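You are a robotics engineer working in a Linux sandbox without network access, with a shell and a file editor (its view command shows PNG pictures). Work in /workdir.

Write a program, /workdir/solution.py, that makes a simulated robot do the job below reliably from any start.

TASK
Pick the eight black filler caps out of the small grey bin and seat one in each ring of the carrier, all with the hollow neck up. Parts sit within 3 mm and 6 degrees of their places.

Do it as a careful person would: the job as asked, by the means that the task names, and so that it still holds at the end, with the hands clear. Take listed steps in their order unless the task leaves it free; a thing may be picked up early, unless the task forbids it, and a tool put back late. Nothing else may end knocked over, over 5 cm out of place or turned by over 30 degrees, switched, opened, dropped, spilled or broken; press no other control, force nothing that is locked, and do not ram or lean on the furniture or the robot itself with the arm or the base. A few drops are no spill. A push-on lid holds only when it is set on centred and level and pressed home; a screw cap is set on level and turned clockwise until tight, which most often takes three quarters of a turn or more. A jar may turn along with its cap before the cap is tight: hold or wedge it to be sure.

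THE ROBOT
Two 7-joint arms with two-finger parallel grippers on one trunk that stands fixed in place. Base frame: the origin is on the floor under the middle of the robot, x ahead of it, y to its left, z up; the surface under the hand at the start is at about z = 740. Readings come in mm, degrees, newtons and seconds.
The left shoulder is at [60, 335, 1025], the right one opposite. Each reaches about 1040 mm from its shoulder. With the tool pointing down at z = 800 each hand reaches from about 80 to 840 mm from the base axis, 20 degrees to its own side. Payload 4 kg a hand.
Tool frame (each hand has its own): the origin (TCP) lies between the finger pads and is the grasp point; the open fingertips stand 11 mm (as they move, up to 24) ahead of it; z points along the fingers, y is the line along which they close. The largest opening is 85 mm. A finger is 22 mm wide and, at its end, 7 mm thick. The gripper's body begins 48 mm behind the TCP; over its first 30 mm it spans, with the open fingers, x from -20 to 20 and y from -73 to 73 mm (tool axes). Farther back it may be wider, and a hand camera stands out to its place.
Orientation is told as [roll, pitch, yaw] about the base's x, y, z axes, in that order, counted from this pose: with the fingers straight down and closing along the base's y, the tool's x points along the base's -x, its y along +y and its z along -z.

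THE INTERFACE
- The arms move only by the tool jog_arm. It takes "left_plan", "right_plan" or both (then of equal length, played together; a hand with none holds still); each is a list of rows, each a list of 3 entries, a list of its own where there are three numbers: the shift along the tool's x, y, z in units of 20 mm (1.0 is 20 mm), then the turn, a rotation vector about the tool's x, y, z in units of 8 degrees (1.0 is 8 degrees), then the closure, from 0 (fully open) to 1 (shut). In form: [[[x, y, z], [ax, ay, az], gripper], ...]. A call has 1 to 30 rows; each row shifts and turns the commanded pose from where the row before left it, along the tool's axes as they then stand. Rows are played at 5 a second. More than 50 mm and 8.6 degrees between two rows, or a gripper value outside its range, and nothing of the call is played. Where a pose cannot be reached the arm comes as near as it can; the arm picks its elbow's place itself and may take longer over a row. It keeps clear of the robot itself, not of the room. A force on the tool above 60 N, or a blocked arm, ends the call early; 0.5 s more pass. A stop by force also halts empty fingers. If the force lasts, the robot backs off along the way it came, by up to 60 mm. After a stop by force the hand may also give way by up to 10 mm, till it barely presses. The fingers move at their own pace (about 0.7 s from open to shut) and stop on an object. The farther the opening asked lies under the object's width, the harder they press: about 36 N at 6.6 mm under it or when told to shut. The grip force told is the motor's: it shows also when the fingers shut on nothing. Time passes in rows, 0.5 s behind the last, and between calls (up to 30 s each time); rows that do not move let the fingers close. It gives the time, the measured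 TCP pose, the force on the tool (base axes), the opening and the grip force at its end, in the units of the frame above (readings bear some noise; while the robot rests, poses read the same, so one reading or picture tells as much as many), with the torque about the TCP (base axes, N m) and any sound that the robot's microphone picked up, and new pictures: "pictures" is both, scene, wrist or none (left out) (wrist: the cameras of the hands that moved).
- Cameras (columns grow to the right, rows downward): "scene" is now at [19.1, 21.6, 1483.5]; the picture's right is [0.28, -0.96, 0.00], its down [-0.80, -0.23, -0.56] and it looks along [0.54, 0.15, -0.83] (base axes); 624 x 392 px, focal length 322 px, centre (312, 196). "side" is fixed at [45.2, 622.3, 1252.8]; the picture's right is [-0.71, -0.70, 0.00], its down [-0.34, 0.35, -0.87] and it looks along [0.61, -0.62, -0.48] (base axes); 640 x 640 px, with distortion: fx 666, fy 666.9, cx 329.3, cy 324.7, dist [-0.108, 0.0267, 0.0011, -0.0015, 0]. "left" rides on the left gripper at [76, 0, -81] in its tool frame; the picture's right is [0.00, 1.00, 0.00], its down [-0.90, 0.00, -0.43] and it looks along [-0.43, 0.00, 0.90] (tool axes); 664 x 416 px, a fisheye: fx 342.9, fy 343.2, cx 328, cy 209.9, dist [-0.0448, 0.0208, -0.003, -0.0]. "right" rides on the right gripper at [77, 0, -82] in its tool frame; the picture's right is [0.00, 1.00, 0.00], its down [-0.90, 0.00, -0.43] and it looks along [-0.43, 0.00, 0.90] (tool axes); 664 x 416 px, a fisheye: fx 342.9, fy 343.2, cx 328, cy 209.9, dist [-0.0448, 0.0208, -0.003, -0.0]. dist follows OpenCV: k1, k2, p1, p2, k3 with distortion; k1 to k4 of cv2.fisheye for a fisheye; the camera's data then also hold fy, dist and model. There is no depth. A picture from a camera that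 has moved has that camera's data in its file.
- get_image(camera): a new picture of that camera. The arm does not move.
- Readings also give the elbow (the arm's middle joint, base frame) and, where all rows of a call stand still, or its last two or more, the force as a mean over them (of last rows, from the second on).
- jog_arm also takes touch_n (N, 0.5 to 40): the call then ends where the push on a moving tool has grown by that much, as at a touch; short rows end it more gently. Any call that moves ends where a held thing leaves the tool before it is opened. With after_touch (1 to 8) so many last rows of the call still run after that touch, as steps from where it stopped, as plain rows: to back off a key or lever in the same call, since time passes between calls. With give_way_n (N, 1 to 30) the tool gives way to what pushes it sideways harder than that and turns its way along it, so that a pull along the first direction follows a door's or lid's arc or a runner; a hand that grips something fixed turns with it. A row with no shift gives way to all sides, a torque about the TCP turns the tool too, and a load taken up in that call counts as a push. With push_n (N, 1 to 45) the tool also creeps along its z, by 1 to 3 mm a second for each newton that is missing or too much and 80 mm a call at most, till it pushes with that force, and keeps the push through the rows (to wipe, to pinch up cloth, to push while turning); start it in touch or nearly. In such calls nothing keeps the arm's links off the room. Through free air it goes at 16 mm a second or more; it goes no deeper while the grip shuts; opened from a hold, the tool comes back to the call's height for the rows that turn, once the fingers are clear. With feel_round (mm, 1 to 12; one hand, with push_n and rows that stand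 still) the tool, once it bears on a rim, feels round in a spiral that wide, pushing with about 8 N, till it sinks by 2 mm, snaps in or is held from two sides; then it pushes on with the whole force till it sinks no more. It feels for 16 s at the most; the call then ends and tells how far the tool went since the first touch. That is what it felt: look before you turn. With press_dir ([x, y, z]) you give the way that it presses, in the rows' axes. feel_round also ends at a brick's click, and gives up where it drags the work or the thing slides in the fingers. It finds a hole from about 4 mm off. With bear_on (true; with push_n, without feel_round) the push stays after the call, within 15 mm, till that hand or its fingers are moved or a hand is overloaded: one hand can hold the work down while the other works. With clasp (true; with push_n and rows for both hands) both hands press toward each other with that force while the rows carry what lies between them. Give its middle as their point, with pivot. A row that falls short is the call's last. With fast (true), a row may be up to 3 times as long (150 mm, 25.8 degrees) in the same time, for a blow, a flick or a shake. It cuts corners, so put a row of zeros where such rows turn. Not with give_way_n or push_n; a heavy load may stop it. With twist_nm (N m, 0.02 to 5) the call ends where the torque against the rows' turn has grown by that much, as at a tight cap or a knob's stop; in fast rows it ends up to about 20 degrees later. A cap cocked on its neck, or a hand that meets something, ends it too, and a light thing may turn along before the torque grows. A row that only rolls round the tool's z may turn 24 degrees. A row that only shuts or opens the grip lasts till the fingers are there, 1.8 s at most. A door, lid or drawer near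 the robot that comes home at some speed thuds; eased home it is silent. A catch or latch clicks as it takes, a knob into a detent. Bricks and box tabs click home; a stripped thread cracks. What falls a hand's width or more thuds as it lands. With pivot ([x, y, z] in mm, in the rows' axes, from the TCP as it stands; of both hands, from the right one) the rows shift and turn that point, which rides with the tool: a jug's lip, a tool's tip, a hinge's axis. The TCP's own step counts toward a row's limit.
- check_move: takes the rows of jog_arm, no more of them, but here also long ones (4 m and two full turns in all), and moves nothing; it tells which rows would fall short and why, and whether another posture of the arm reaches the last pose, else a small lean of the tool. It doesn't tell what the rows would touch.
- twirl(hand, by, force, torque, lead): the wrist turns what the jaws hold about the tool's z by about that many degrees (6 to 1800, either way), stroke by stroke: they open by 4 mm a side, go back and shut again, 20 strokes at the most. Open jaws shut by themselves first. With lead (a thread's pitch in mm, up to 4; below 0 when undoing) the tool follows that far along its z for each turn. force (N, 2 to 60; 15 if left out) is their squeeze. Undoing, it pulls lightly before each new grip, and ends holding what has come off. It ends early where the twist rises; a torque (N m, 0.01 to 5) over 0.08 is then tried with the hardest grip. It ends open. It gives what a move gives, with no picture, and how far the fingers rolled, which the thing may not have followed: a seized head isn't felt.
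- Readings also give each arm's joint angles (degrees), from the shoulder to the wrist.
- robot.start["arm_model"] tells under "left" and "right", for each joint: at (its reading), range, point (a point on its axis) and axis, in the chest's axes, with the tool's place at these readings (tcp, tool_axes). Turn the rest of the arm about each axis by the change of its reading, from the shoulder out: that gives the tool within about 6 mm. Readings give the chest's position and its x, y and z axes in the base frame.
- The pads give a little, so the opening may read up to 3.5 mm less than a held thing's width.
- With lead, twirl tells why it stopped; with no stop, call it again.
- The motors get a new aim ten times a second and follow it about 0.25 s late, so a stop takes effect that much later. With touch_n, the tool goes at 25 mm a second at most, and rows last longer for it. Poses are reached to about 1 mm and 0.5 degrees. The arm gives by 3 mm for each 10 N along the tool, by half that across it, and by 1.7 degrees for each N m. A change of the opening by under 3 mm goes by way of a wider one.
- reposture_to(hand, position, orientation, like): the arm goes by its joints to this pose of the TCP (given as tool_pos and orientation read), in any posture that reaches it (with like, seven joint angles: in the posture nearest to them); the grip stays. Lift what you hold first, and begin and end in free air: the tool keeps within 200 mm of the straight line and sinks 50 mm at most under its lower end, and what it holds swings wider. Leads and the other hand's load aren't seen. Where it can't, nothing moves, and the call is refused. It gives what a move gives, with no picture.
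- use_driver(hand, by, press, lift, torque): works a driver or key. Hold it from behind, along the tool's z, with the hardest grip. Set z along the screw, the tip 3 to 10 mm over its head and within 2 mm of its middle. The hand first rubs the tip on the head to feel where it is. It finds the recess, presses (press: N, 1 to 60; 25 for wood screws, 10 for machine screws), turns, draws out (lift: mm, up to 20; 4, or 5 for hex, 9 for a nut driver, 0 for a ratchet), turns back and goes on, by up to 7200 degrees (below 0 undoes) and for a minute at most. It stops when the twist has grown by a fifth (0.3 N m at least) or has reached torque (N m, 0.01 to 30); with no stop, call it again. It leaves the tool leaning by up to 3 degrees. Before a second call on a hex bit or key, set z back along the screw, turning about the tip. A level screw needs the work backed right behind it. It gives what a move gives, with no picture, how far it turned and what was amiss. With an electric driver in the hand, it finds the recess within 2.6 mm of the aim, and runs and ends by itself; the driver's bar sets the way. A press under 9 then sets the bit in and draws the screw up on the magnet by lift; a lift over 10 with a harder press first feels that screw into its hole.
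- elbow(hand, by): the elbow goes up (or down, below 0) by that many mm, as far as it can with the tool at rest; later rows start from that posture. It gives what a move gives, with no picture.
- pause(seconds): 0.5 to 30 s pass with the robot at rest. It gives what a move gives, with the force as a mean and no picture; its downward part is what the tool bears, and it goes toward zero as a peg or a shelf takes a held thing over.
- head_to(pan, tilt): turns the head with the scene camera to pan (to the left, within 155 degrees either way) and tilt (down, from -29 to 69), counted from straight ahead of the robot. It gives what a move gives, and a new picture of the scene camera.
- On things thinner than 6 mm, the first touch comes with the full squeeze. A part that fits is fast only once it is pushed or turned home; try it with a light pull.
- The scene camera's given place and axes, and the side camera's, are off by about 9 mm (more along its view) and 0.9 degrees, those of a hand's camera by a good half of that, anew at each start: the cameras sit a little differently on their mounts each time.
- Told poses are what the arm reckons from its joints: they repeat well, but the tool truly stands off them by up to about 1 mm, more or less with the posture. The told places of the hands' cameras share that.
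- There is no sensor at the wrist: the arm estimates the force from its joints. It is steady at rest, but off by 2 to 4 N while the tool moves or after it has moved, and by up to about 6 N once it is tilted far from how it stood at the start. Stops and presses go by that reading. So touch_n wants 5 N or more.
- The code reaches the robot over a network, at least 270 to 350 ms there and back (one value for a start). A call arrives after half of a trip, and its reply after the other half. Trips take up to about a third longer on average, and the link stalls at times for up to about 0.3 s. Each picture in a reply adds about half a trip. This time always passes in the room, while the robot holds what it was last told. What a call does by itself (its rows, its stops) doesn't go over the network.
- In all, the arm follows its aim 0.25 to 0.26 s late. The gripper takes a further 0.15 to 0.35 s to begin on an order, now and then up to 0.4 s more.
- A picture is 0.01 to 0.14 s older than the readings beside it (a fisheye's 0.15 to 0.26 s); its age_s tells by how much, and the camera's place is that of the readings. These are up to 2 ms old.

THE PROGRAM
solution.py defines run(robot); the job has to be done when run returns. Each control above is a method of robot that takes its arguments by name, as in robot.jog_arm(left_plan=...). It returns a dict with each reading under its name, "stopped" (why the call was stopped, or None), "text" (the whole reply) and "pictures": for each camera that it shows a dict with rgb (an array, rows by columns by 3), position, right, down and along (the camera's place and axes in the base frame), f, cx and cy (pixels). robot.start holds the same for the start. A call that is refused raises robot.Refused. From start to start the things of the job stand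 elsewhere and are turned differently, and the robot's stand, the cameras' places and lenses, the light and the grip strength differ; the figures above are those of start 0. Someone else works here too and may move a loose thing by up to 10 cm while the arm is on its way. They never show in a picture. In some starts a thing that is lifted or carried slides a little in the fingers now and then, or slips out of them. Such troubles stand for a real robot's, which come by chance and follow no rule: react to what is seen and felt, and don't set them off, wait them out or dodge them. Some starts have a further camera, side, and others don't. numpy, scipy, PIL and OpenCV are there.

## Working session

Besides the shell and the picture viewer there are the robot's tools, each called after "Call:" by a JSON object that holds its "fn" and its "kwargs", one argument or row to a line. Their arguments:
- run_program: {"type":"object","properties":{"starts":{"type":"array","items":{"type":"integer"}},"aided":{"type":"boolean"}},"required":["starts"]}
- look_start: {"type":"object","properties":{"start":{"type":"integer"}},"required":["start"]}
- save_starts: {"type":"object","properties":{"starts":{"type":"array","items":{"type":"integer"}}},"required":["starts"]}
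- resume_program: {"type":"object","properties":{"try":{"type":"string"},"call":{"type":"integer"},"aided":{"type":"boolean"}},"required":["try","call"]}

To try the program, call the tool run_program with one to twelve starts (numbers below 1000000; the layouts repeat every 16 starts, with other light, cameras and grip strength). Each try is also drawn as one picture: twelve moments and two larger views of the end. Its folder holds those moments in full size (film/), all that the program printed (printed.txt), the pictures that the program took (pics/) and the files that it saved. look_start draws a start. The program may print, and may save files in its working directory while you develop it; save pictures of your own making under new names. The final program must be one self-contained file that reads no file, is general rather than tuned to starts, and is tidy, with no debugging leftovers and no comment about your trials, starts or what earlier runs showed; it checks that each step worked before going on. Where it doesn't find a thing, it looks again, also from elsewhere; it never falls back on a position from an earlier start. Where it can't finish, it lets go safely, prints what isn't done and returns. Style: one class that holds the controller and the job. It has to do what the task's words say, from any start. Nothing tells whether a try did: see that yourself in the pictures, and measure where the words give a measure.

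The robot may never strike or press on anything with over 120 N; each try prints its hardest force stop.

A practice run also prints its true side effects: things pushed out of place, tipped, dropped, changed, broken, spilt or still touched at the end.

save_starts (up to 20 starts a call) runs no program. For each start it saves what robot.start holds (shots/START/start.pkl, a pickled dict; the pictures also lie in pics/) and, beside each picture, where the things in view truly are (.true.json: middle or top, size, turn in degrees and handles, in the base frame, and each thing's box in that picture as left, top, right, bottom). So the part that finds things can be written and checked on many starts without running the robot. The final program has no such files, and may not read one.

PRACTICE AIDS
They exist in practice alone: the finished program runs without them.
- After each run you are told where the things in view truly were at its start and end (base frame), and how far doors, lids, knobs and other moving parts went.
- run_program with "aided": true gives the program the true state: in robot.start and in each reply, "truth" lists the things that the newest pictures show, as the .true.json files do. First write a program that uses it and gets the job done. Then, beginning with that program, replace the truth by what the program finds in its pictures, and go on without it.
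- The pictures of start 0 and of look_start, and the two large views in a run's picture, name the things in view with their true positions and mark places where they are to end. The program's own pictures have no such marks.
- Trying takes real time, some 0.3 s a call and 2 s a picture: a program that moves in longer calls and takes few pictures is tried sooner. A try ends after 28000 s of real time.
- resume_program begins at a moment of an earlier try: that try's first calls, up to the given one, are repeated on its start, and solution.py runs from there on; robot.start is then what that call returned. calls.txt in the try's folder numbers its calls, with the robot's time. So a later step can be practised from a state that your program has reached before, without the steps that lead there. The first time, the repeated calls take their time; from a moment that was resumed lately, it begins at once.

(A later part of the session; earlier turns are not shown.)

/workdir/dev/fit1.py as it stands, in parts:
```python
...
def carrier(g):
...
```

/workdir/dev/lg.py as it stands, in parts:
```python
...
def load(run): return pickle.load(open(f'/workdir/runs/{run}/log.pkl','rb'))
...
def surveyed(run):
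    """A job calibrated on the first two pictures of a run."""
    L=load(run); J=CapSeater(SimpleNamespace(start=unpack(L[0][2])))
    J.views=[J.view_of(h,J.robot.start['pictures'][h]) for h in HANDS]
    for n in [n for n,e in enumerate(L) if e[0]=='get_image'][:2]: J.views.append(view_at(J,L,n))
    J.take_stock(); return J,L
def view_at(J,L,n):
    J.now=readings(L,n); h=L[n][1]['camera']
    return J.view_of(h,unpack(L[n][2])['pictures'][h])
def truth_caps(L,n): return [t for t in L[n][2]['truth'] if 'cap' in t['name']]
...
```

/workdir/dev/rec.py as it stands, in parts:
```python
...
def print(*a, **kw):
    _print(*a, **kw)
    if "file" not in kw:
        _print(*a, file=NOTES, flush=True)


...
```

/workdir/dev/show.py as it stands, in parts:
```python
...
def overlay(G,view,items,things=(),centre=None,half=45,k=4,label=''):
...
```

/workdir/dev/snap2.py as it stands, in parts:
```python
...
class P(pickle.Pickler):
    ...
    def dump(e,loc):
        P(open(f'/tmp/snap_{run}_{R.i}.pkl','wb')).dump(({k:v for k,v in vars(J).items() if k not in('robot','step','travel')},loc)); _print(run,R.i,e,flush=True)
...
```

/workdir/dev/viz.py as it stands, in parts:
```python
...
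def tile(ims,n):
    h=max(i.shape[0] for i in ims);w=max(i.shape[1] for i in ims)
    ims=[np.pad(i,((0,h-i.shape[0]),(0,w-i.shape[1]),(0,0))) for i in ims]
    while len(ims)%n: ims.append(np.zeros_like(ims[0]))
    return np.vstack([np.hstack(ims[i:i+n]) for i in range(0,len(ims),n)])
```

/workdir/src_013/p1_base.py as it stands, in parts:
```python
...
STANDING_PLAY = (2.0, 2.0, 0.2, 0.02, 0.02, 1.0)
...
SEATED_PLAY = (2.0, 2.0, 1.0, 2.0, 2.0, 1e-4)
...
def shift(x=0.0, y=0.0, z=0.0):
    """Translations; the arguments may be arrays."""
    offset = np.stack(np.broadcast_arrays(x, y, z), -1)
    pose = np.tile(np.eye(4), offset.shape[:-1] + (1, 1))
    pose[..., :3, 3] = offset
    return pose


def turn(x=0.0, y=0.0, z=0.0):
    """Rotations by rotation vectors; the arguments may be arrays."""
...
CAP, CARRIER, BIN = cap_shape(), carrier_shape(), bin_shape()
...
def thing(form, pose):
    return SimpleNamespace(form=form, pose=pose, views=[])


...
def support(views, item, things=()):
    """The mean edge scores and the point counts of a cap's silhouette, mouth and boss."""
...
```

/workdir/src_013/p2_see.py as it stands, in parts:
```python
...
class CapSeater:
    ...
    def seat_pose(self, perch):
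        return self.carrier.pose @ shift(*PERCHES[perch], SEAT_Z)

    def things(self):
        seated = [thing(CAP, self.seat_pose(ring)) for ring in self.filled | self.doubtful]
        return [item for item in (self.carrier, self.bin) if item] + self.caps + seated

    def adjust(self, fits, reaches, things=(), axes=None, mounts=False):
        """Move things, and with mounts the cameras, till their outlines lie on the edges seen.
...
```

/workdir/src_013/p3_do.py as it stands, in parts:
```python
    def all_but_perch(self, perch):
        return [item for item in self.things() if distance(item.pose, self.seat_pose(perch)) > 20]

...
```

```bash
cd /workdir && cat > dev/seat_cases.py <<'E'
exec(open('/workdir/dev/lg.py').read())
import re
out=[]
for run in sys.argv[2:]:
    J,L=surveyed(run); notes=open(f'runs/{run}/notes.txt').read(); nbad={}
    for m in re.finditer(r'#(\d+)\]\s+(ring|RING) (\d) \w+ err \[(.*?)\] tilt 180/(\d+)',notes):
        n,ring,tilt=int(m[1]),int(m[3]),int(m[5]); off=np.array(m[4].split(),float)
        if tilt<170:
            nbad[ring,tilt//3]=nbad.get((ring,tilt//3),0)+1
            if nbad[ring,tilt//3]>3: continue
        T=L[n][2]['truth']; car=[t for t in T if 'carrier' in t['name']]
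        if not car or car[0]['centre'][2]>773: continue
        car=car[0]; old=J.carrier.pose
        J.carrier.pose=shift(*car['centre'][:2],J.table_z)@turn(z=car['yaw']+(180 if turn(z=car['yaw'])[:3,0]@old[:3,0]<0 else 0))
        J.caps=[]; J.doubtful=set(); J.filled={r for r in range(8) for q in truth_caps(L,n) if np.linalg.norm(q['centre']-J.seat_pose(r)[:3,3])<15}
        v=view_at(J,L,n); J.adjust([(J.carrier,[v],STANDING_PLAY)],(4,3,2,2),J.things())
        out.append(dict(run=run,n=n,ring=ring,tilt=tilt,off=off,was=m[2],carrier=J.carrier.pose,bin=J.bin.pose,filled=J.filled,table=J.table_z,
          view=SimpleNamespace(**{**vars(v),'grey':v.grey.astype(np.float16),'green':None,'clipped':None})))
pickle.dump(out,open(f'/tmp/seat_{sys.argv[1]}.pkl','wb'))
E
(python3 dev/seat_cases.py a $(ls runs | grep '^014') 024_start143 024_start135 & python3 dev/seat_cases.py b $(ls runs | grep '^023') 024_start154 024_start139; wait)
cat > dev/t_seat.py <<'E'
exec(open('/workdir/dev/lg.py').read())
def cases():
    J,L=surveyed('010_start32')
    for f in 'ab':
        for o in pickle.load(open(f'/tmp/seat_{f}.pkl','rb')):
            o=SimpleNamespace(**o); o.view.grey=o.view.grey.astype(np.float32); o.good=o.tilt>=176 and np.linalg.norm(o.off)<4.5
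            J.carrier.pose,J.bin.pose,J.filled,J.caps,J.doubtful,J.table_z=o.carrier,o.bin,o.filled,[],set(),o.table
            yield J,o
if __name__=='__main__':
    ims=[]; N=[0,0]; good=[]
    for J,o in cases():
        N[int(o.good)]+=1
        seat,others=J.seat_pose(o.ring),J.all_but_perch(o.ring)
        cap=thing(CAP,seat); J.adjust([(cap,[o.view],SEATED_PLAY)],(4,3,2,2),others); sc,_=support([o.view],cap,others)
        im=lambda:show.overlay(G,o.view,[(cap,(0,255,0))],others,centre=seat[:3,3],half=75,k=1.6,label=f'{o.run[9:]}#{o.n} t{o.tilt} {sc[1]:.2f} {sc[2]:.2f}')
        if not o.good and o.tilt>=150: ims.append(im())
        if o.good: good.append((sc[1:].min(),im()))
    print(N); good.sort(key=lambda g:g[0])
    cv2.imwrite('v/a.png',tile(ims+[g[1] for g in good[:18-len(ims)]],6))
E
python3 dev/t_seat.py
```

```text
[143, 178]
```

View /workdir/v/a.png

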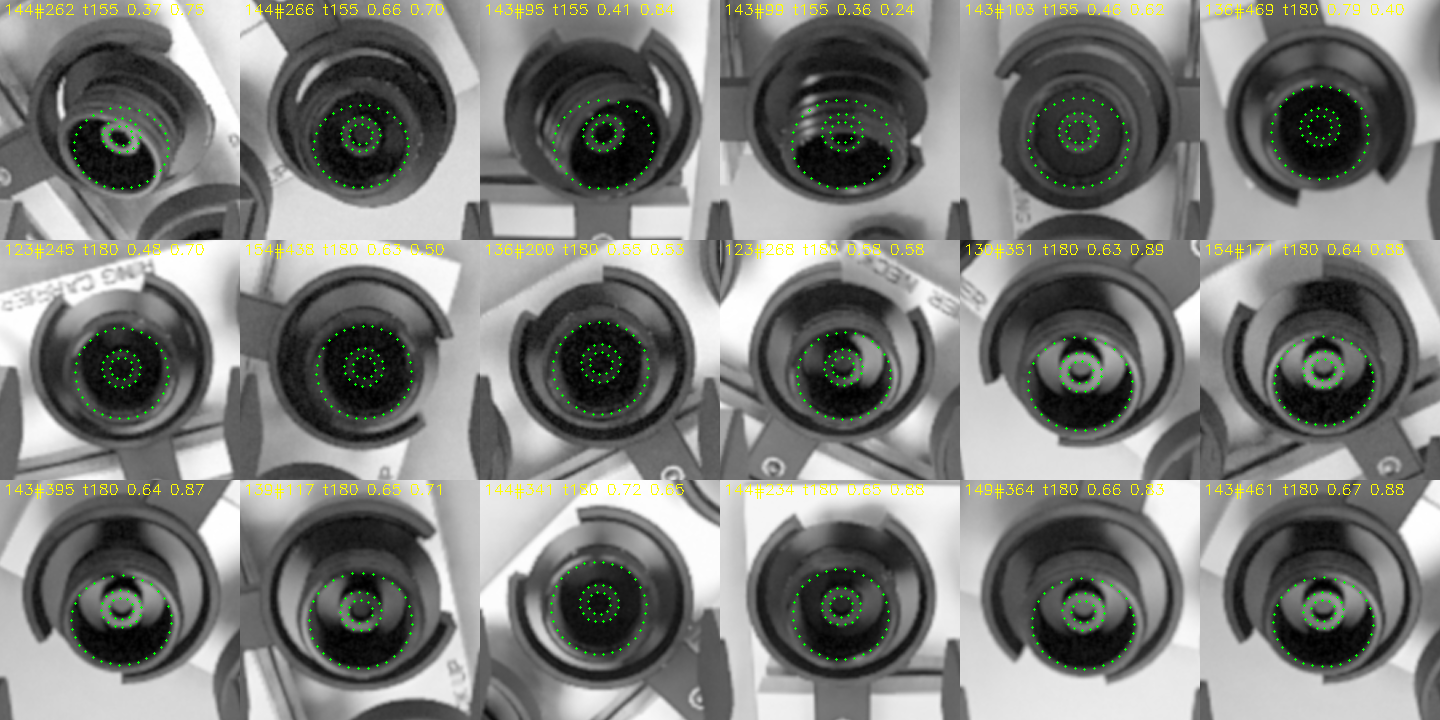

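```bash
cd /workdir && ls && wc -l src/*.py && cat src/p1_base.py
```

```text
dev
pics
runs
shots
solution.py
src
src_008b
src_009
src_010
src_011
src_012
src_013
start0
v
  682 src/p1_base.py
  263 src/p2_see.py
  594 src/p3_do.py
 1539 total
"""Seat eight filler caps, neck up, in the rings of a carrier.

The hand cameras are calibrated on the finger pads and on the things in view.
Carrier, bin and caps are found by fitting their outlines to the pictures.
A cap that lies neck up is taken by the neck. Any other is taken by the flange
or the rib and turned over by passing it to the other hand.

Lengths are in mm, angles in degrees, and poses are 4 x 4 matrices.
"""

import warnings
from types import SimpleNamespace

import cv2
import numpy as np
from scipy import ndimage
from scipy.spatial.distance import cdist
from scipy.spatial.transform import Rotation

HANDS = ("left", "right")
OTHER = {"left": "right", "right": "left"}
SIDE = {"left": 1.0, "right": -1.0}
POINTING_DOWN = np.diag([-1.0, 1.0, -1.0, 1.0])
FULL_OPENING = 85.0
ROUGH_TABLE_Z = 740.0
TRAVEL_HEIGHT = 145.0  # of the TCP over the table
APPROACH = 50.0  # from the last look at a cap to the grasp
STANDOFF = 70.0  # between the hands before and after a cap is passed on
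ARM_GAP = 185.0  # between the middle lines of the two arms
PLAIN = 0.55  # the least score of an outline that is really there
MOST_STEPS, MOST_TROUBLES = 120, 12

# A cap's frame: origin in its middle, z toward the neck's mouth, x along the rib.
CAP_END = 17.5
FLANGE_R, FLANGE_LOW, FLANGE_HIGH = 26.7, -8.7, -3.6
NECK_R, MOUTH_R, MOUTH_Z = 18.9, 15.3, 16.7
BOSS_R, BORE_R, BOSS_Z = 6.5, 3.85, 7.45  # the small tube inside the neck
# How a cap can lie: lean, height of its middle, yaws.
RESTS = ((180.0, 17.5, [0]),  # on its mouth
         (0.0, 17.5, [0]),  # upright on its rib
         (18.4, 17.5, range(0, 360, 30)),  # on its rib and its flange
         (113.0, 23.4, range(0, 360, 20)))  # on its side

# The carrier's frame: origin under its middle, x along the rows.
RINGS = np.array([(x, y) for y in (-64.0, 64.0) for x in (-120.0, -40.0, 40.0, 120.0)])
RING_R, RING_WALL_R, LEDGE_R = 33.4, 29.2, 23.7
RING_LOW, LEDGE_Z, RING_HIGH = 48.8, 53.7, 63.0
SEAT_Z = 63.0  # of a seated cap's middle
PERCHES = np.vstack([RINGS, [(-80, 0), (0, 0), (80, 0)]])  # a cap can also lie between the arms

BIN_HALF, BIN_HIGH, BIN_WALL, BIN_FLOOR = 150.0, 60.0, 3.0, 5.0

# Ways to hold a cap. The pads meet it at the height contact and reach past that by depth.
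# The hand comes from the neck's side (facing 180) or the rib's, with this opening, at one
# of the spins about the cap's axis and one of the tilts about its own closing line.
# The holds by the lip only serve to get a cap out of a tight place.
NECK = SimpleNamespace(width=38.2, opening=51.0, facing=180.0, contact=9.0, depth=6.5,
                       spins=range(0, 360, 15), tilts=range(-30, 31, 10), cost=0.0)
FLANGE = SimpleNamespace(width=53.8, opening=63.0, facing=0.0, contact=-6.0, depth=13.0,
                         spins=range(0, 360, 15), tilts=range(-90, 91, 10), cost=4.0)
RIB = SimpleNamespace(width=6.0, opening=20.0, facing=0.0, contact=-13.0, depth=2.5,
                      spins=(0, 180), tilts=range(-20, 21, 10), cost=12.0)
LIPS = [SimpleNamespace(width=38.2, opening=51.0, facing=180.0, contact=13.5, depth=depth,
                        spins=range(0, 360, 15), tilts=range(-90, 91, 10), cost=cost)
        for depth, cost in ((5.0, 20.0), (2.0, 26.0))]

# Where a hand surveys the table from: x, y toward its own side, and yaw.
LOOKOUTS = ((610, 190, 180), (520, 260, 110), (690, 90, 180), (640, 400, 160), (380, 150, 180))

PARKING = {"left": (330, 530), "right": (345, -420)}  # the right side has a wall

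# By how much a fit may shift a thing along x, y, z and turn it about them.
FIXED = (1e-4,) * 6
MOUNT_PLAY = (5.0, 5.0, 8.0, 0.7, 0.7, 0.7)
LYING_PLAY = (5.0, 5.0, 0.3, 0.7, 0.7, 20.0)
STANDING_PLAY = (2.0, 2.0, 0.2, 0.02, 0.02, 1.0)
HELD_PLAY = (0.3, 0.3, 0.3, 0.1, 0.1, 0.1)
SLID_PLAY = (1.0, 0.5, 1.0, 0.5, 2.0, 0.5)
SEATED_PLAY = (2.0, 2.0, 1.0, 2.0, 2.0, 1e-4)

# The part of the table that is mapped, as cells.
CELL = 3.0
MAP_X, MAP_Y = np.arange(101.0, 1100.0, CELL), np.arange(-810.0, 810.0, CELL)


# --- Poses -------------------------------------------------------------------

def unit(v):
    return v / np.maximum(np.linalg.norm(v, axis=-1, keepdims=True), 1e-9)


def shift(x=0.0, y=0.0, z=0.0):
    """Translations; the arguments may be arrays."""
    offset = np.stack(np.broadcast_arrays(x, y, z), -1)
    pose = np.tile(np.eye(4), offset.shape[:-1] + (1, 1))
    pose[..., :3, 3] = offset
    return pose


def turn(x=0.0, y=0.0, z=0.0):
    """Rotations by rotation vectors; the arguments may be arrays."""
    vector = np.stack(np.broadcast_arrays(x, y, z), -1)
    pose = np.tile(np.eye(4), vector.shape[:-1] + (1, 1))
    matrices = Rotation.from_rotvec(vector.reshape(-1, 3), degrees=True).as_matrix()
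    pose[..., :3, :3] = matrices.reshape(vector.shape + (3,))
    return pose


def turn_between(a, b):
    """The rotation vector, in the axes of a, that turns pose a into pose b."""
    return Rotation.from_matrix(a[:3, :3].T @ b[:3, :3]).as_rotvec(degrees=True)


def to_world(pose, points):
    return points @ np.swapaxes(pose[..., :3, :3], -1, -2) + pose[..., None, :3, 3]


def to_local(pose, points):
    return (points - pose[:3, 3]) @ pose[:3, :3]


def distance(a, b):
    return np.linalg.norm(a[..., :3, 3] - b[..., :3, 3], axis=-1)


def axis_angle(a, b):
    """The angle between the z axes of two poses."""
    return np.degrees(np.arccos(np.clip((a[..., :3, 2] * b[..., :3, 2]).sum(-1), -1, 1)))


def aligned(pose, like):
    """A pose turned about its own z so that it is as near as can be to another."""
    return pose @ turn(z=np.degrees(np.arctan2(like[:3, 0] @ pose[:3, 1], like[:3, 0] @ pose[:3, 0])))


def combinations(*values):
    return [grid.ravel() for grid in np.meshgrid(*values, indexing="ij")]


def straight_path(start, goal, step):
    """Poses from start (left out) to goal, at most step mm and 8 degrees apart."""
    rotation = turn_between(start, goal)
    count = max(1.0, distance(start, goal) / step, np.linalg.norm(rotation) / 8.0)
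    part = np.linspace(0.0, 1.0, int(np.ceil(count)) + 1)[1:]
    path = start @ turn(*np.outer(rotation, part))
    path[:, :3, 3] = start[:3, 3] + np.outer(part, goal[:3, 3] - start[:3, 3])
    return path


def roll_pitch_yaw(pose):
    with warnings.catch_warnings():
        warnings.simplefilter("ignore")  # gimbal lock does no harm here
        return Rotation.from_matrix((pose @ POINTING_DOWN)[:3, :3]).as_euler("xyz", degrees=True)


# --- The arms ----------------------------------------------------------------

def arm_model(start, hand):
    """An arm's joint axes and tool pose in the base frame, at the start's angles."""
    model = start["arm_model"][hand]
    chest = shift(*start["chest position"])
    chest[:3, :3] = np.transpose(start["chest axes"])
    tool = shift(*model["tcp"])
    tool[:3, :3] = Rotation.from_matrix(np.transpose(model["tool_axes"])).as_matrix()
    axes = unit(np.array(model["axis"]) @ chest[:3, :3].T)
    limits = np.array(model["range"])
    limits[3, 0] += 12.0  # a stretched elbow has no reach to spare
    return SimpleNamespace(
        at=np.array(model["at"]), limits=limits, tool=chest @ tool,
        points=to_world(chest, np.array(model["point"])), axes=axes,
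        crosses=[np.cross(np.eye(3), axis) for axis in axes])


def forward(arm, angles):
    """Tool poses, joint places and joint axes for rows of joint angles."""
    change = np.radians(angles - arm.at)[..., None, None]
    link = np.tile(np.eye(4), (len(angles), 1, 1))
    points, axes = [], []
    for i, cross in enumerate(arm.crosses):
        points.append(link[:, :3, :3] @ arm.points[i] + link[:, :3, 3])
        axes.append(link[:, :3, :3] @ arm.axes[i])
        link[:, :3, :3] = link[:, :3, :3] @ (
            np.eye(3) + np.sin(change[:, i]) * cross + (1 - np.cos(change[:, i])) * (cross @ cross))
        link[:, :3, 3] = points[-1] - link[:, :3, :3] @ arm.points[i]
    return link @ arm.tool, np.stack(points, 1), np.stack(axes, 1)


def inverse(arm, goals, angles, rounds, elbow_up=False):
    """Joint angles for tool poses by least joint motion, and what is left short."""
    for _ in range(rounds):
        tools, points, axes = forward(arm, angles)
        twist = Rotation.from_matrix(goals[:, :3, :3] @ np.swapaxes(tools[:, :3, :3], 1, 2))
        error = np.hstack([(goals - tools)[:, :3, 3] / 300, twist.as_rotvec()])
        columns = np.concatenate([np.cross(axes, tools[:, None, :3, 3] - points) / 300, axes], 2)
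        if elbow_up:
            columns[:, 2] = 0
        normal = np.swapaxes(columns, 1, 2) @ columns + 1e-3 * np.eye(6)
        step = (columns @ np.linalg.solve(normal, error[..., None]))[..., 0]
        angles = angles + np.degrees(step / np.maximum(1, 2 * np.abs(step).max(1, keepdims=True)))
    return angles, 300 * np.linalg.norm(error, axis=1)


def joint_room(arm, angles):
    """How far the joint nearest to an end of its range is from it."""
    return np.minimum(angles - arm.limits[:, 0], arm.limits[:, 1] - angles).min(-1)


def arm_points(arm, angles):
    """Points along the middle line of an arm and at its camera, for rows of joint angles."""
    tools, points, _ = forward(arm, angles)
    joints = [points[:, 1], points[:, 3], points[:, 5], tools[:, :3, 3],
              (tools @ shift(70, 0, -92))[:, :3, 3]]
    return np.hstack([np.linspace(a, b, 6, axis=1) for a, b in zip(joints, joints[1:])])


def postures(arm, goals):
    """Elbow-up joint angles for tool poses, and their joint room (-99: out of reach)."""
    length = np.linalg.norm(arm.tool[:3, 3] - arm.points[5])
    wrist = goals[:, :3, 3] - length * goals[:, :3, 2] - arm.points[1]
    angles = np.tile([0.0, 45.0, 0.0, 75.0, 0.0, 65.0, 0.0], (len(goals), 1))
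    angles[:, 0] = np.degrees(np.arctan2(wrist[:, 1], wrist[:, 0])) * arm.axes[0, 2]
    tools = forward(arm, angles)[0]
    across = goals[:, :3, 0]
    angles[:, 6] = (np.sign(arm.axes[6] @ arm.tool[:3, 2]) * np.degrees(np.arctan2(
        (across * tools[:, :3, 1]).sum(1), (across * tools[:, :3, 0]).sum(1))))
    angles, short = inverse(arm, goals, angles, 14, elbow_up=True)
    angles = (angles + 180) % 360 - 180
    return angles, np.where(short < 1.0, joint_room(arm, angles), -99.0)


# --- Shapes ------------------------------------------------------------------
# A shape is made of upright tubes (x, y, low z, high z, inner r, outer r) and of
# boxes (low corner, high corner). Its edges are rows of a point and a tangent.

def shape(tubes=(), boxes=(), edges=(), flanks=(), mouth=None, boss=None):
    boxes = np.array(boxes, float).reshape(-1, 2, 3)
    size = max([np.linalg.norm(np.abs(box).max(0)) for box in boxes]
               + [np.hypot(np.hypot(x, y) + outer, max(-low, high))
                  for x, y, low, high, _, outer in tubes])
    return SimpleNamespace(tubes=list(tubes), boxes=boxes, edges=list(edges), flanks=flanks,
                           mouth=mouth, boss=boss, size=size)


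def circle(x, y, z, radius, count, first=0.0, last=360.0):
    angle = np.radians(first + (last - first) * (np.arange(count) + 0.5) / count)
    cos, sin = np.cos(angle), np.sin(angle)
    return np.stack([x + radius * cos, y + radius * sin, z + 0 * cos, -sin, cos, 0 * cos], 1)


def segment(start, end, count):
    start, end = np.array(start, float), np.array(end, float)
    part = (np.arange(count)[:, None] + 0.5) / count
    return np.hstack([start + part * (end - start), np.tile(unit(end - start), (count, 1))])


def cap_shape():
    rims = [(FLANGE_LOW, FLANGE_R), (FLANGE_HIGH, FLANGE_R), (15.4, NECK_R), (17.0, 17.7)]
    return shape(
        tubes=[(0, 0, FLANGE_LOW, FLANGE_HIGH, 0, FLANGE_R), (0, 0, FLANGE_HIGH, 3, 0, 18.2),
               (0, 0, 3, 15.4, 0, NECK_R), (0, 0, 15.4, 17.0, 0, 17.7)],
        edges=[circle(0, 0, z, radius, 48) for z, radius in rims],
        flanks=[(FLANGE_LOW, FLANGE_HIGH, FLANGE_R, 2), (4, 14, NECK_R, 4)],
        mouth=circle(0, 0, MOUTH_Z, MOUTH_R, 32),
        boss=np.vstack([circle(0, 0, BOSS_Z, BOSS_R, 16) * (1, 1, 1, -1, -1, -1),
                        circle(0, 0, BOSS_Z, BORE_R, 10)]))


def carrier_shape():
    tubes, edges = [], []
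    rims = [(RING_LOW, RING_R), (RING_LOW, LEDGE_R), (LEDGE_Z, LEDGE_R),
            (RING_HIGH, RING_WALL_R), (RING_HIGH, RING_R)]
    for x, y in RINGS:
        gap = 90 * np.sign(y)
        tubes += [(x, y, RING_LOW, LEDGE_Z, LEDGE_R, RING_R),
                  (x, y, LEDGE_Z, RING_HIGH, RING_WALL_R, RING_R)]
        edges += [circle(x, y, z, radius, 24, gap + 48, gap + 312) for z, radius in rims]
    arms = [((x - 11, -33, 46), (x + 11, 33, 57)) for x in RINGS[:4, 0]]
    return shape(tubes, arms, edges)


def bin_shape():
    outer, inner, boxes = BIN_HALF, BIN_HALF - BIN_WALL, []
    for low, high in ((-outer, -inner), (inner, outer)):
        boxes += [((low, -outer, 0), (high, outer, BIN_HIGH)),
                  ((-outer, low, 0), (outer, high, BIN_HIGH))]
    ends = np.array([(inner, 15 - inner, BIN_HIGH), (inner, inner - 15, BIN_HIGH)])
    mouth = np.vstack([segment(*to_world(turn(z=yaw), ends), 40) for yaw in (0, 90, 180, 270)])
    return shape(boxes=boxes + [((-outer, -outer, 0), (outer, outer, BIN_FLOOR))], mouth=mouth)


def fingertip(opening):
    """How far the fingertips stand ahead of the TCP: they swing on links."""
    return 11.0 + 0.93 * (np.sqrt(57.1 ** 2 - (opening / 2 - 4.9) ** 2) - 43.0)


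def gripper_shape(opening):
    """Pads, their backs, the knuckles and the links, then the body."""
    tip, boxes = fingertip(opening), []
    for half, inner, outer, near, far in ((11, 0, 6.5, 0, 38), (7.5, 6.5, 13.5, 6, 42),
                                          (14, 0, 33, 41, 58), (20, -3, 31, 56, 75)):
        inner, outer = opening / 2 + inner, opening / 2 + outer
        boxes += [((-half, inner, tip - far), (half, outer, tip - near)),
                  ((-half, -outer, tip - far), (half, -inner, tip - near))]
    return shape([(0, 0, -150, -78, 0, 42)], boxes + [((-20, -73, -90), (20, 73, -48))])


def pads_shape(opening):
    tip, edges = fingertip(opening), []
    for y in (-opening / 2, opening / 2):
        edges += [segment((-6, y, tip), (6, y, tip), 12),
                  segment((-11, y, tip - 5), (-11, y, tip - 33), 20)]
    return shape(boxes=gripper_shape(opening).boxes[:2], edges=edges)


def hand_spheres(opening):
    """Spheres (x, y, z, radius) in the tool frame that outline the hand and its camera."""
    spheres = []
    for low, high in gripper_shape(opening).boxes:
        for x, y in zip(*combinations((low[0], high[0]), (low[1], high[1]))):
            spheres += [(x, y, z, 0) for z in np.linspace(low[2], high[2], 7)]
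        for x in (low[0], high[0]):
            count = int((high[1] - low[1]) / 7) + 2
            spheres += [(x, y, high[2], 0) for y in np.linspace(low[1], high[1], count)[1:-1]]
< truncated lines 343-393 >
    met = np.zeros(len(sight), bool)
    if (np.linalg.norm(np.cross(eye, unit(sight)), axis=1) > form.size + 2 * grow).all():
        return met
    for x, y, low, high, inner, outer in form.tubes:
        ends = (np.array([[low - grow], [high + grow]]) - eye[2]) / sight[:, 2]
        enter, leave = np.maximum(ends.min(0), 0), np.minimum(ends.max(0), limit)
        origin = eye[:2] - (x, y)
        a, b = (sight[:, :2] ** 2).sum(1), sight[:, :2] @ origin
        at = np.stack([np.minimum(np.maximum(-b / a, enter), leave), enter, leave])
        radius = np.sqrt(np.abs(a * at * at + 2 * b * at + origin @ origin))
        met |= (enter <= leave) & (radius[0] <= outer + grow) & (radius.max(0) >= inner - grow)
    for low, high in form.boxes:
        first, second = (low - grow - eye) / sight, (high + grow - eye) / sight
        met |= (np.maximum(np.minimum(first, second).max(1), 0)
                <= np.minimum(np.maximum(first, second).min(1), limit))
    return met


def outline(form, pose, eye):
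    """A shape's edges as seen from eye: points, and normals from dark to light.

    Their part is 0 on the silhouette, 1 on the mouth and 2 on the boss; trust tells
    how sharp each is.
    """
    eye, edges = to_local(pose, eye), [np.zeros((0, 6))] + form.edges
    for low, high, radius, count in form.flanks:
        spread = np.arccos(radius / max(np.hypot(*eye[:2]), radius))
        for angle in np.arctan2(eye[1], eye[0]) + np.array([-spread, spread]):
            x, y = radius * np.cos(angle), radius * np.sin(angle)
            edges.append(segment((x, y, low), (x, y, high), count))
    parts = [np.vstack(edges)]
    if form.mouth is not None and eye[2] - form.mouth[0, 2] > 0.3 * np.linalg.norm(eye):
        parts.append(form.mouth)
        if form.boss is not None:
            at_mouth = form.boss[:, :2] + eye[:2] * (MOUTH_Z - BOSS_Z) / (eye[2] - BOSS_Z)
            parts.append(form.boss[np.linalg.norm(at_mouth, axis=1) < MOUTH_R - 2])
    edges = np.vstack(parts)
    part = np.repeat(range(len(parts)), [len(each) for each in parts])
    points, inside = edges[:, :3], part > 0
    normals = np.cross(unit(points - eye), edges[:, 3:])
    normals, crosswise = unit(normals), np.linalg.norm(normals, axis=1) > 0.45
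    ahead = sight_meets(form, shift(), eye, points + 0.3 * normals)
    behind = sight_meets(form, shift(), eye, points - 0.3 * normals)
    normals[ahead & ~inside] *= -1
    trust = np.ones(len(points))
    if form.boss is not None:  # the mouth's edge is rounded, and wanders with the light
        trust[part == 1] = 0.05
    edges = SimpleNamespace(points=to_world(pose, points), normals=normals @ pose[:3, :3].T,
                            part=part, trust=trust)
    return selected(edges, crosswise & ((ahead != behind) | inside))


def selected(edges, keep):
    return SimpleNamespace(**{name: values[keep] for name, values in vars(edges).items()})


# --- Pictures ----------------------------------------------------------------

def project(view, points):
    """Pixels of points in a fisheye view."""
    local = to_local(view.pose, points)
    radius = np.maximum(np.hypot(local[..., 0], local[..., 1]), 1e-9)
    angle = np.minimum(np.arctan2(radius, local[..., 2]), 1.6)
    bent = angle * np.polyval(view.lens, angle * angle)
    return local[..., :2] * (bent / radius)[..., None] * view.focal + view.centre


def sights(view, pixels):
    """Points 1 mm from the camera on the lines of sight of pixels."""
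    flat = (pixels - view.centre) / view.focal
    angle = bent = np.maximum(np.linalg.norm(flat, axis=-1, keepdims=True), 1e-9)
    for _ in range(5):
        angle = bent / np.polyval(view.lens, angle * angle)
    return to_world(view.pose, np.hstack([flat * np.sin(angle) / bent, np.cos(angle)]))


def sample(image, pixels):
    """An image's values at pixels; 0 outside it."""
    flat = pixels.reshape(-1, 2)
    rows = np.vstack([flat, np.zeros((-len(flat) % 256 + 256, 2))]).astype(np.float32)
    values = cv2.remap(image, rows.reshape(-1, 256, 2), None, cv2.INTER_LINEAR)
    return values.ravel()[:len(flat)].reshape(pixels.shape[:-1])


def coarse_mask(view, test):
    """A picture-sized mask from a test of the line of sight of every fourth pixel."""
    height, width = view.grey.shape
    rows, columns = combinations(np.arange(1.5, height, 4), np.arange(1.5, width, 4))
    mask = test(sights(view, np.stack([columns, rows], 1))).reshape(len(np.unique(rows)), -1)
    return cv2.resize(mask.astype(np.float32), (width, height))


def nearest_edges(view, edges, reach):
    """The rising edge across each outline point, within reach pixels.

    Gives its offset in pixels, its contrast, and the pixels per mm along the normal.
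    """
    points, normals = edges.points, edges.normals
    pixels = project(view, points)
    tangents = unit(np.cross(normals, points - view.pose[:3, 3]))
    along = unit(project(view, points + tangents) - pixels)
    across = along[:, ::-1] * (-1, 1)
    scale = ((project(view, points + normals) - pixels) * across).sum(1)
    across *= np.sign(scale)[:, None]
    steps = np.arange(-reach - 1, reach + 1.1, 0.5)
    line = pixels[:, None] + across[:, None] * steps[:, None]
    profile = sum(sample(view.grey, line + side * along[:, None]) for side in (-1, 0, 1)) / 3
    slope, steps = profile[:, 2:] - profile[:, :-2], steps[1:-1]
    best = np.argmax((slope * np.exp(-0.5 * (steps / reach) ** 2))[:, 1:-1], 1) + 1
    before, peak, after = (slope[np.arange(len(best)), best + i] for i in (-1, 0, 1))
    fine = np.clip((before - after) / np.minimum(before - 2 * peak + after, -1e-6), -2, 2) / 4
    level = profile[np.arange(len(best)), best + 1]
    return steps[best] + fine, peak / (np.abs(level) + 12), np.abs(scale)


def edge_score(view, edges, width, moves=None):
    """How plainly, up to 1, the picture turns from dark to light at edges, for each of moves."""
    points = edges.points if moves is None else edges.points + moves[:, None]
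    inner = sample(view.grey, project(view, points - width * edges.normals))
    outer = sample(view.grey, project(view, points + width * edges.normals))
    return np.clip((outer - inner) / (outer + inner + 24) / 0.3, -0.5, 1)


def map_points(z):
    return np.stack(np.broadcast_arrays(MAP_X[:, None], MAP_Y, z), -1)


def best_match(layer, pattern, yaws):
    """Slide and turn pattern(x, y) over the map layer(yaw): the best score, x, y and yaw."""
    span = np.arange(-75, 76) * CELL
    grid = np.stack(np.broadcast_arrays(span[:, None], span, 0.0), -1)
    matches = []
    for yaw in yaws:
        local = to_local(turn(z=yaw), grid)
        kernel = pattern(local[..., 0], local[..., 1]).astype(np.float32)
        kernel /= np.where(kernel > 0, (kernel > 0).sum(), (kernel < 0).sum())
        score = cv2.filter2D(layer(yaw).astype(np.float32), -1, kernel.astype(np.float32),
                             borderType=cv2.BORDER_CONSTANT)
        i, j = np.unravel_index(score.argmax(), score.shape)
        matches.append((score[i, j], MAP_X[i], MAP_Y[j], yaw))
    return max(matches)


def carrier_pattern(x, y):
    """1 on the carrier's rings and arms, -1 on the light ground beside them."""
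    radius = np.min([np.hypot(x - ring_x, y - ring_y) for ring_x, ring_y in RINGS], 0)
    from_arm = np.min([np.abs(x - ring_x) for ring_x in RINGS[:4, 0]], 0)
    dark = ((radius > LEDGE_R) & (radius < RING_R) & (np.abs(y) < 88)
            | (from_arm < 9) & (np.abs(y) < 33))
    light = (radius > RING_R + 4) & (radius < RING_R + 14) & ((from_arm > 15) | (np.abs(y) > 64))
    return dark * 1.0 - light


def bin_pattern(x, y):
    """1 on the two sides of the bin's rim that cross its x axis, -1 on the other two."""
    on_rim = np.abs(np.maximum(np.abs(x), np.abs(y)) - BIN_HALF + BIN_WALL) < 6
    return on_rim * np.sign(np.abs(x) - np.abs(y))


def camera_pose(picture):
    pose = shift(*picture["position"])
    axes = np.transpose([picture["right"], picture["down"], picture["along"]])
    pose[:3, :3] = Rotation.from_matrix(axes).as_matrix()
    return pose


def in_sight(view, points, things=(), but=None):
    """Which points lie in the picture, with no hand or dark thing in line with them."""
    pixels = project(view, points)
    seen = ((pixels > 4) & (pixels < np.array(view.grey.shape[::-1]) - 5)).all(1)
    seen &= np.linalg.norm(pixels - view.centre, axis=1) < 0.53 * view.grey.shape[1]
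    for item in [*view.hands, *view.held.values(), *things]:
        if item is not but and seen.any():
            limit, grow = (1.0, 0.0) if item.form is BIN else (np.inf, 1.5)
            seen[seen] = ~sight_meets(item.form, item.pose, view.pose[:3, 3], points[seen],
                                      limit, grow)
    return seen


def visible_outline(view, item, things=()):
    edges = outline(item.form, item.pose, view.pose[:3, 3])
    if all(item.form is not form for form in (CAP, CARRIER, BIN)):
        return edges
    seen = in_sight(view, edges.points, things, item)
    if item.form is CAP:
        seen[edges.part > 0] = in_sight(view, edges.points[edges.part > 0], but=item)
    return selected(edges, seen)


def support(views, item, things=()):
    """The mean edge scores and the point counts of a cap's silhouette, mouth and boss."""
    sums, counts = np.zeros(3), np.zeros(3)
    for view in views:
        edges = visible_outline(view, item, things)
        pixel = distance(view.pose, item.pose) / view.focal[0]
        sums += np.bincount(edges.part, edge_score(view, edges, max(1.2, 1.5 * pixel)), 3)
        counts += np.bincount(edges.part, minlength=3)
    return sums / np.maximum(counts, 1), counts


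def best_placed(poses, offsets, views, things):
    """Poses of a cap, each moved by the one of offsets that suits the views best; best first."""
    ranking = []
    for pose in poses:
        total, count = 0, 20
        for view in views:
            edges = visible_outline(view, thing(CAP, pose), things)
            total = total + edge_score(view, edges, 2.2, offsets).sum(1)
            count += len(edges.points)
        ranking.append((total.max() / count, shift(*offsets[total.argmax()]) @ pose))
    return [pose for _, pose in sorted(ranking, key=lambda trial: -trial[0])]


def unexplained(view, things):
    """A picture that is 1 where it is dark for no known reason, and -4 where it is light."""
    free = coarse_mask(view, lambda points: in_sight(view, points, things))
    return np.where(view.grey > 0.4 * np.percentile(view.grey, 80), -4, free).astype(np.float32)


def cover_score(view, image, pose, offsets):
    """How well a cap, moved by each of offsets, covers an image and matches the mouth seen."""
    eye = view.pose[:3, 3]
    across = np.linalg.svd((pose[:3, 3] - eye)[None])[2][1:]
    points = pose[:3, 3] + np.transpose(combinations(*[np.arange(-30, 31, 3.0)] * 2)) @ across
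    points = points[sight_meets(CAP, pose, eye, points)]
    area = (170 / np.linalg.norm(pose[:3, 3] + offsets - eye, axis=1)) ** 2
    edges = outline(CAP, pose, eye)
    return (area * sample(image, project(view, points + offsets[:, None])).sum(1)
            + 3 * (edge_score(view, selected(edges, edges.part == 1), 1.8, offsets) - 0.5).sum(1))


def edge_rates(frame, edges):
    """How far edges move along their normals for small shifts and turns of a frame."""
    normals = edges.normals @ frame[:3, :3]
    return np.hstack([normals, np.radians(np.cross(to_local(frame, edges.points), normals))])


def mapped(view, image, z):
    """An image laid on the plane at height z, and where that is not hidden by a hand."""
    if view.clear is None:
        view.clear = coarse_mask(view, lambda points: in_sight(view, points))
        view.clear = cv2.erode(view.clear, np.ones((5, 5)))
    pixels = project(view, map_points(z))
    return sample(image, pixels), sample(view.clear, pixels) > 0.99


def cell_of(points):
    cells = np.rint((points[..., :2] - (MAP_X[0], MAP_Y[0])) / CELL).astype(int)
    return (np.clip(cells[..., 0], 0, len(MAP_X) - 1), np.clip(cells[..., 1], 0, len(MAP_Y) - 1))


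def disc(outer, inner=-1.0):
    span = np.arange(-int(outer / CELL), int(outer / CELL) + 1) * CELL
    radius = np.hypot(span[:, None], span)
    return ((radius <= outer) & (radius > inner)).astype(np.uint8)


def dark_spots(view, z):
    """Places at height z where something dark of a cap's size is seen, the plainest first."""
    level, seen = mapped(view, np.log(view.grey + 12), z)
    means, enough = [], True
    for kernel in (disc(20), disc(43, 33)):
        kernel = kernel / kernel.sum()
        share = cv2.filter2D(seen.astype(np.float32), -1, kernel)
        means.append(cv2.filter2D(level * seen, -1, kernel) / np.maximum(share, 0.1))
        enough &= share > 0.6
    contrast = (means[1] - means[0]) * enough
    peaks = (contrast > 0.3) & (contrast == ndimage.maximum_filter(contrast, 13))
    spots = map_points(z)[peaks]
    middle = np.minimum(means[0] + 0.65 * contrast, np.log(0.55 * np.percentile(view.grey, 80)))
    plain = np.ones(len(spots), bool)
    for radii, sign, least in (((6, 11, 15), -1, 0.85), ((38,), 1, 0.65)):
        cells = cell_of(spots[:, None] + np.vstack([circle(0, 0, 0, r, 24)[:, :3] for r in radii]))
        agree = seen[cells] & (sign * (level[cells] - middle[peaks][:, None]) > 0)
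        plain &= agree.sum(1) > least * seen[cells].sum(1)
    return spots[plain][np.argsort(-contrast[peaks][plain])]


def grain(view, points, first, second):
    """The picture's slope at points along two directions, as a complex number, squared."""
    def slope(step):
        ahead, behind = (sample(view.grey, project(view, points + s * step)) for s in (1, -1))
        return np.log((ahead + 12) / (behind + 12))

    return (slope(first) + 1j * slope(second)) ** 2


def rib_seen(views, pose):
    """How plainly, up to 1, a cap's back shows a straight rib, and the rib's turn from its x."""
    x, y = combinations(*[np.arange(-15, 15.1, 0.75)] * 2)
    points = to_world(pose, shift(x, y, FLANGE_LOW - 4)[np.hypot(x, y) < 15, :3, 3])
    slopes = np.concatenate([grain(view, points[in_sight(view, points)], *pose[:3, :2].T)
                             for view in views])
    return (abs(slopes.sum()) / (np.abs(slopes).sum() + 1e-6),
            np.degrees(np.angle(slopes.sum())) / 2 + 90)


def traced(views, item, things=(), inside_only=False):
    """How plainly, up to 1, edges run along an outline, whichever side is the darker one."""
    scores = []
    for view in views:
        edges = visible_outline(view, item, things)
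        edges = selected(edges, edges.part >= inside_only)
        along = unit(np.cross(edges.normals, edges.points - view.pose[:3, 3]))
        slopes = np.array([grain(view, edges.points + aside * edges.normals, edges.normals, along)
                           for aside in (-1.2, 0, 1.2)])
        scores += list(slopes.real.sum(0) / (np.abs(slopes).sum(0) + 0.02))
    return np.sum(scores) / max(len(scores), 20)
```

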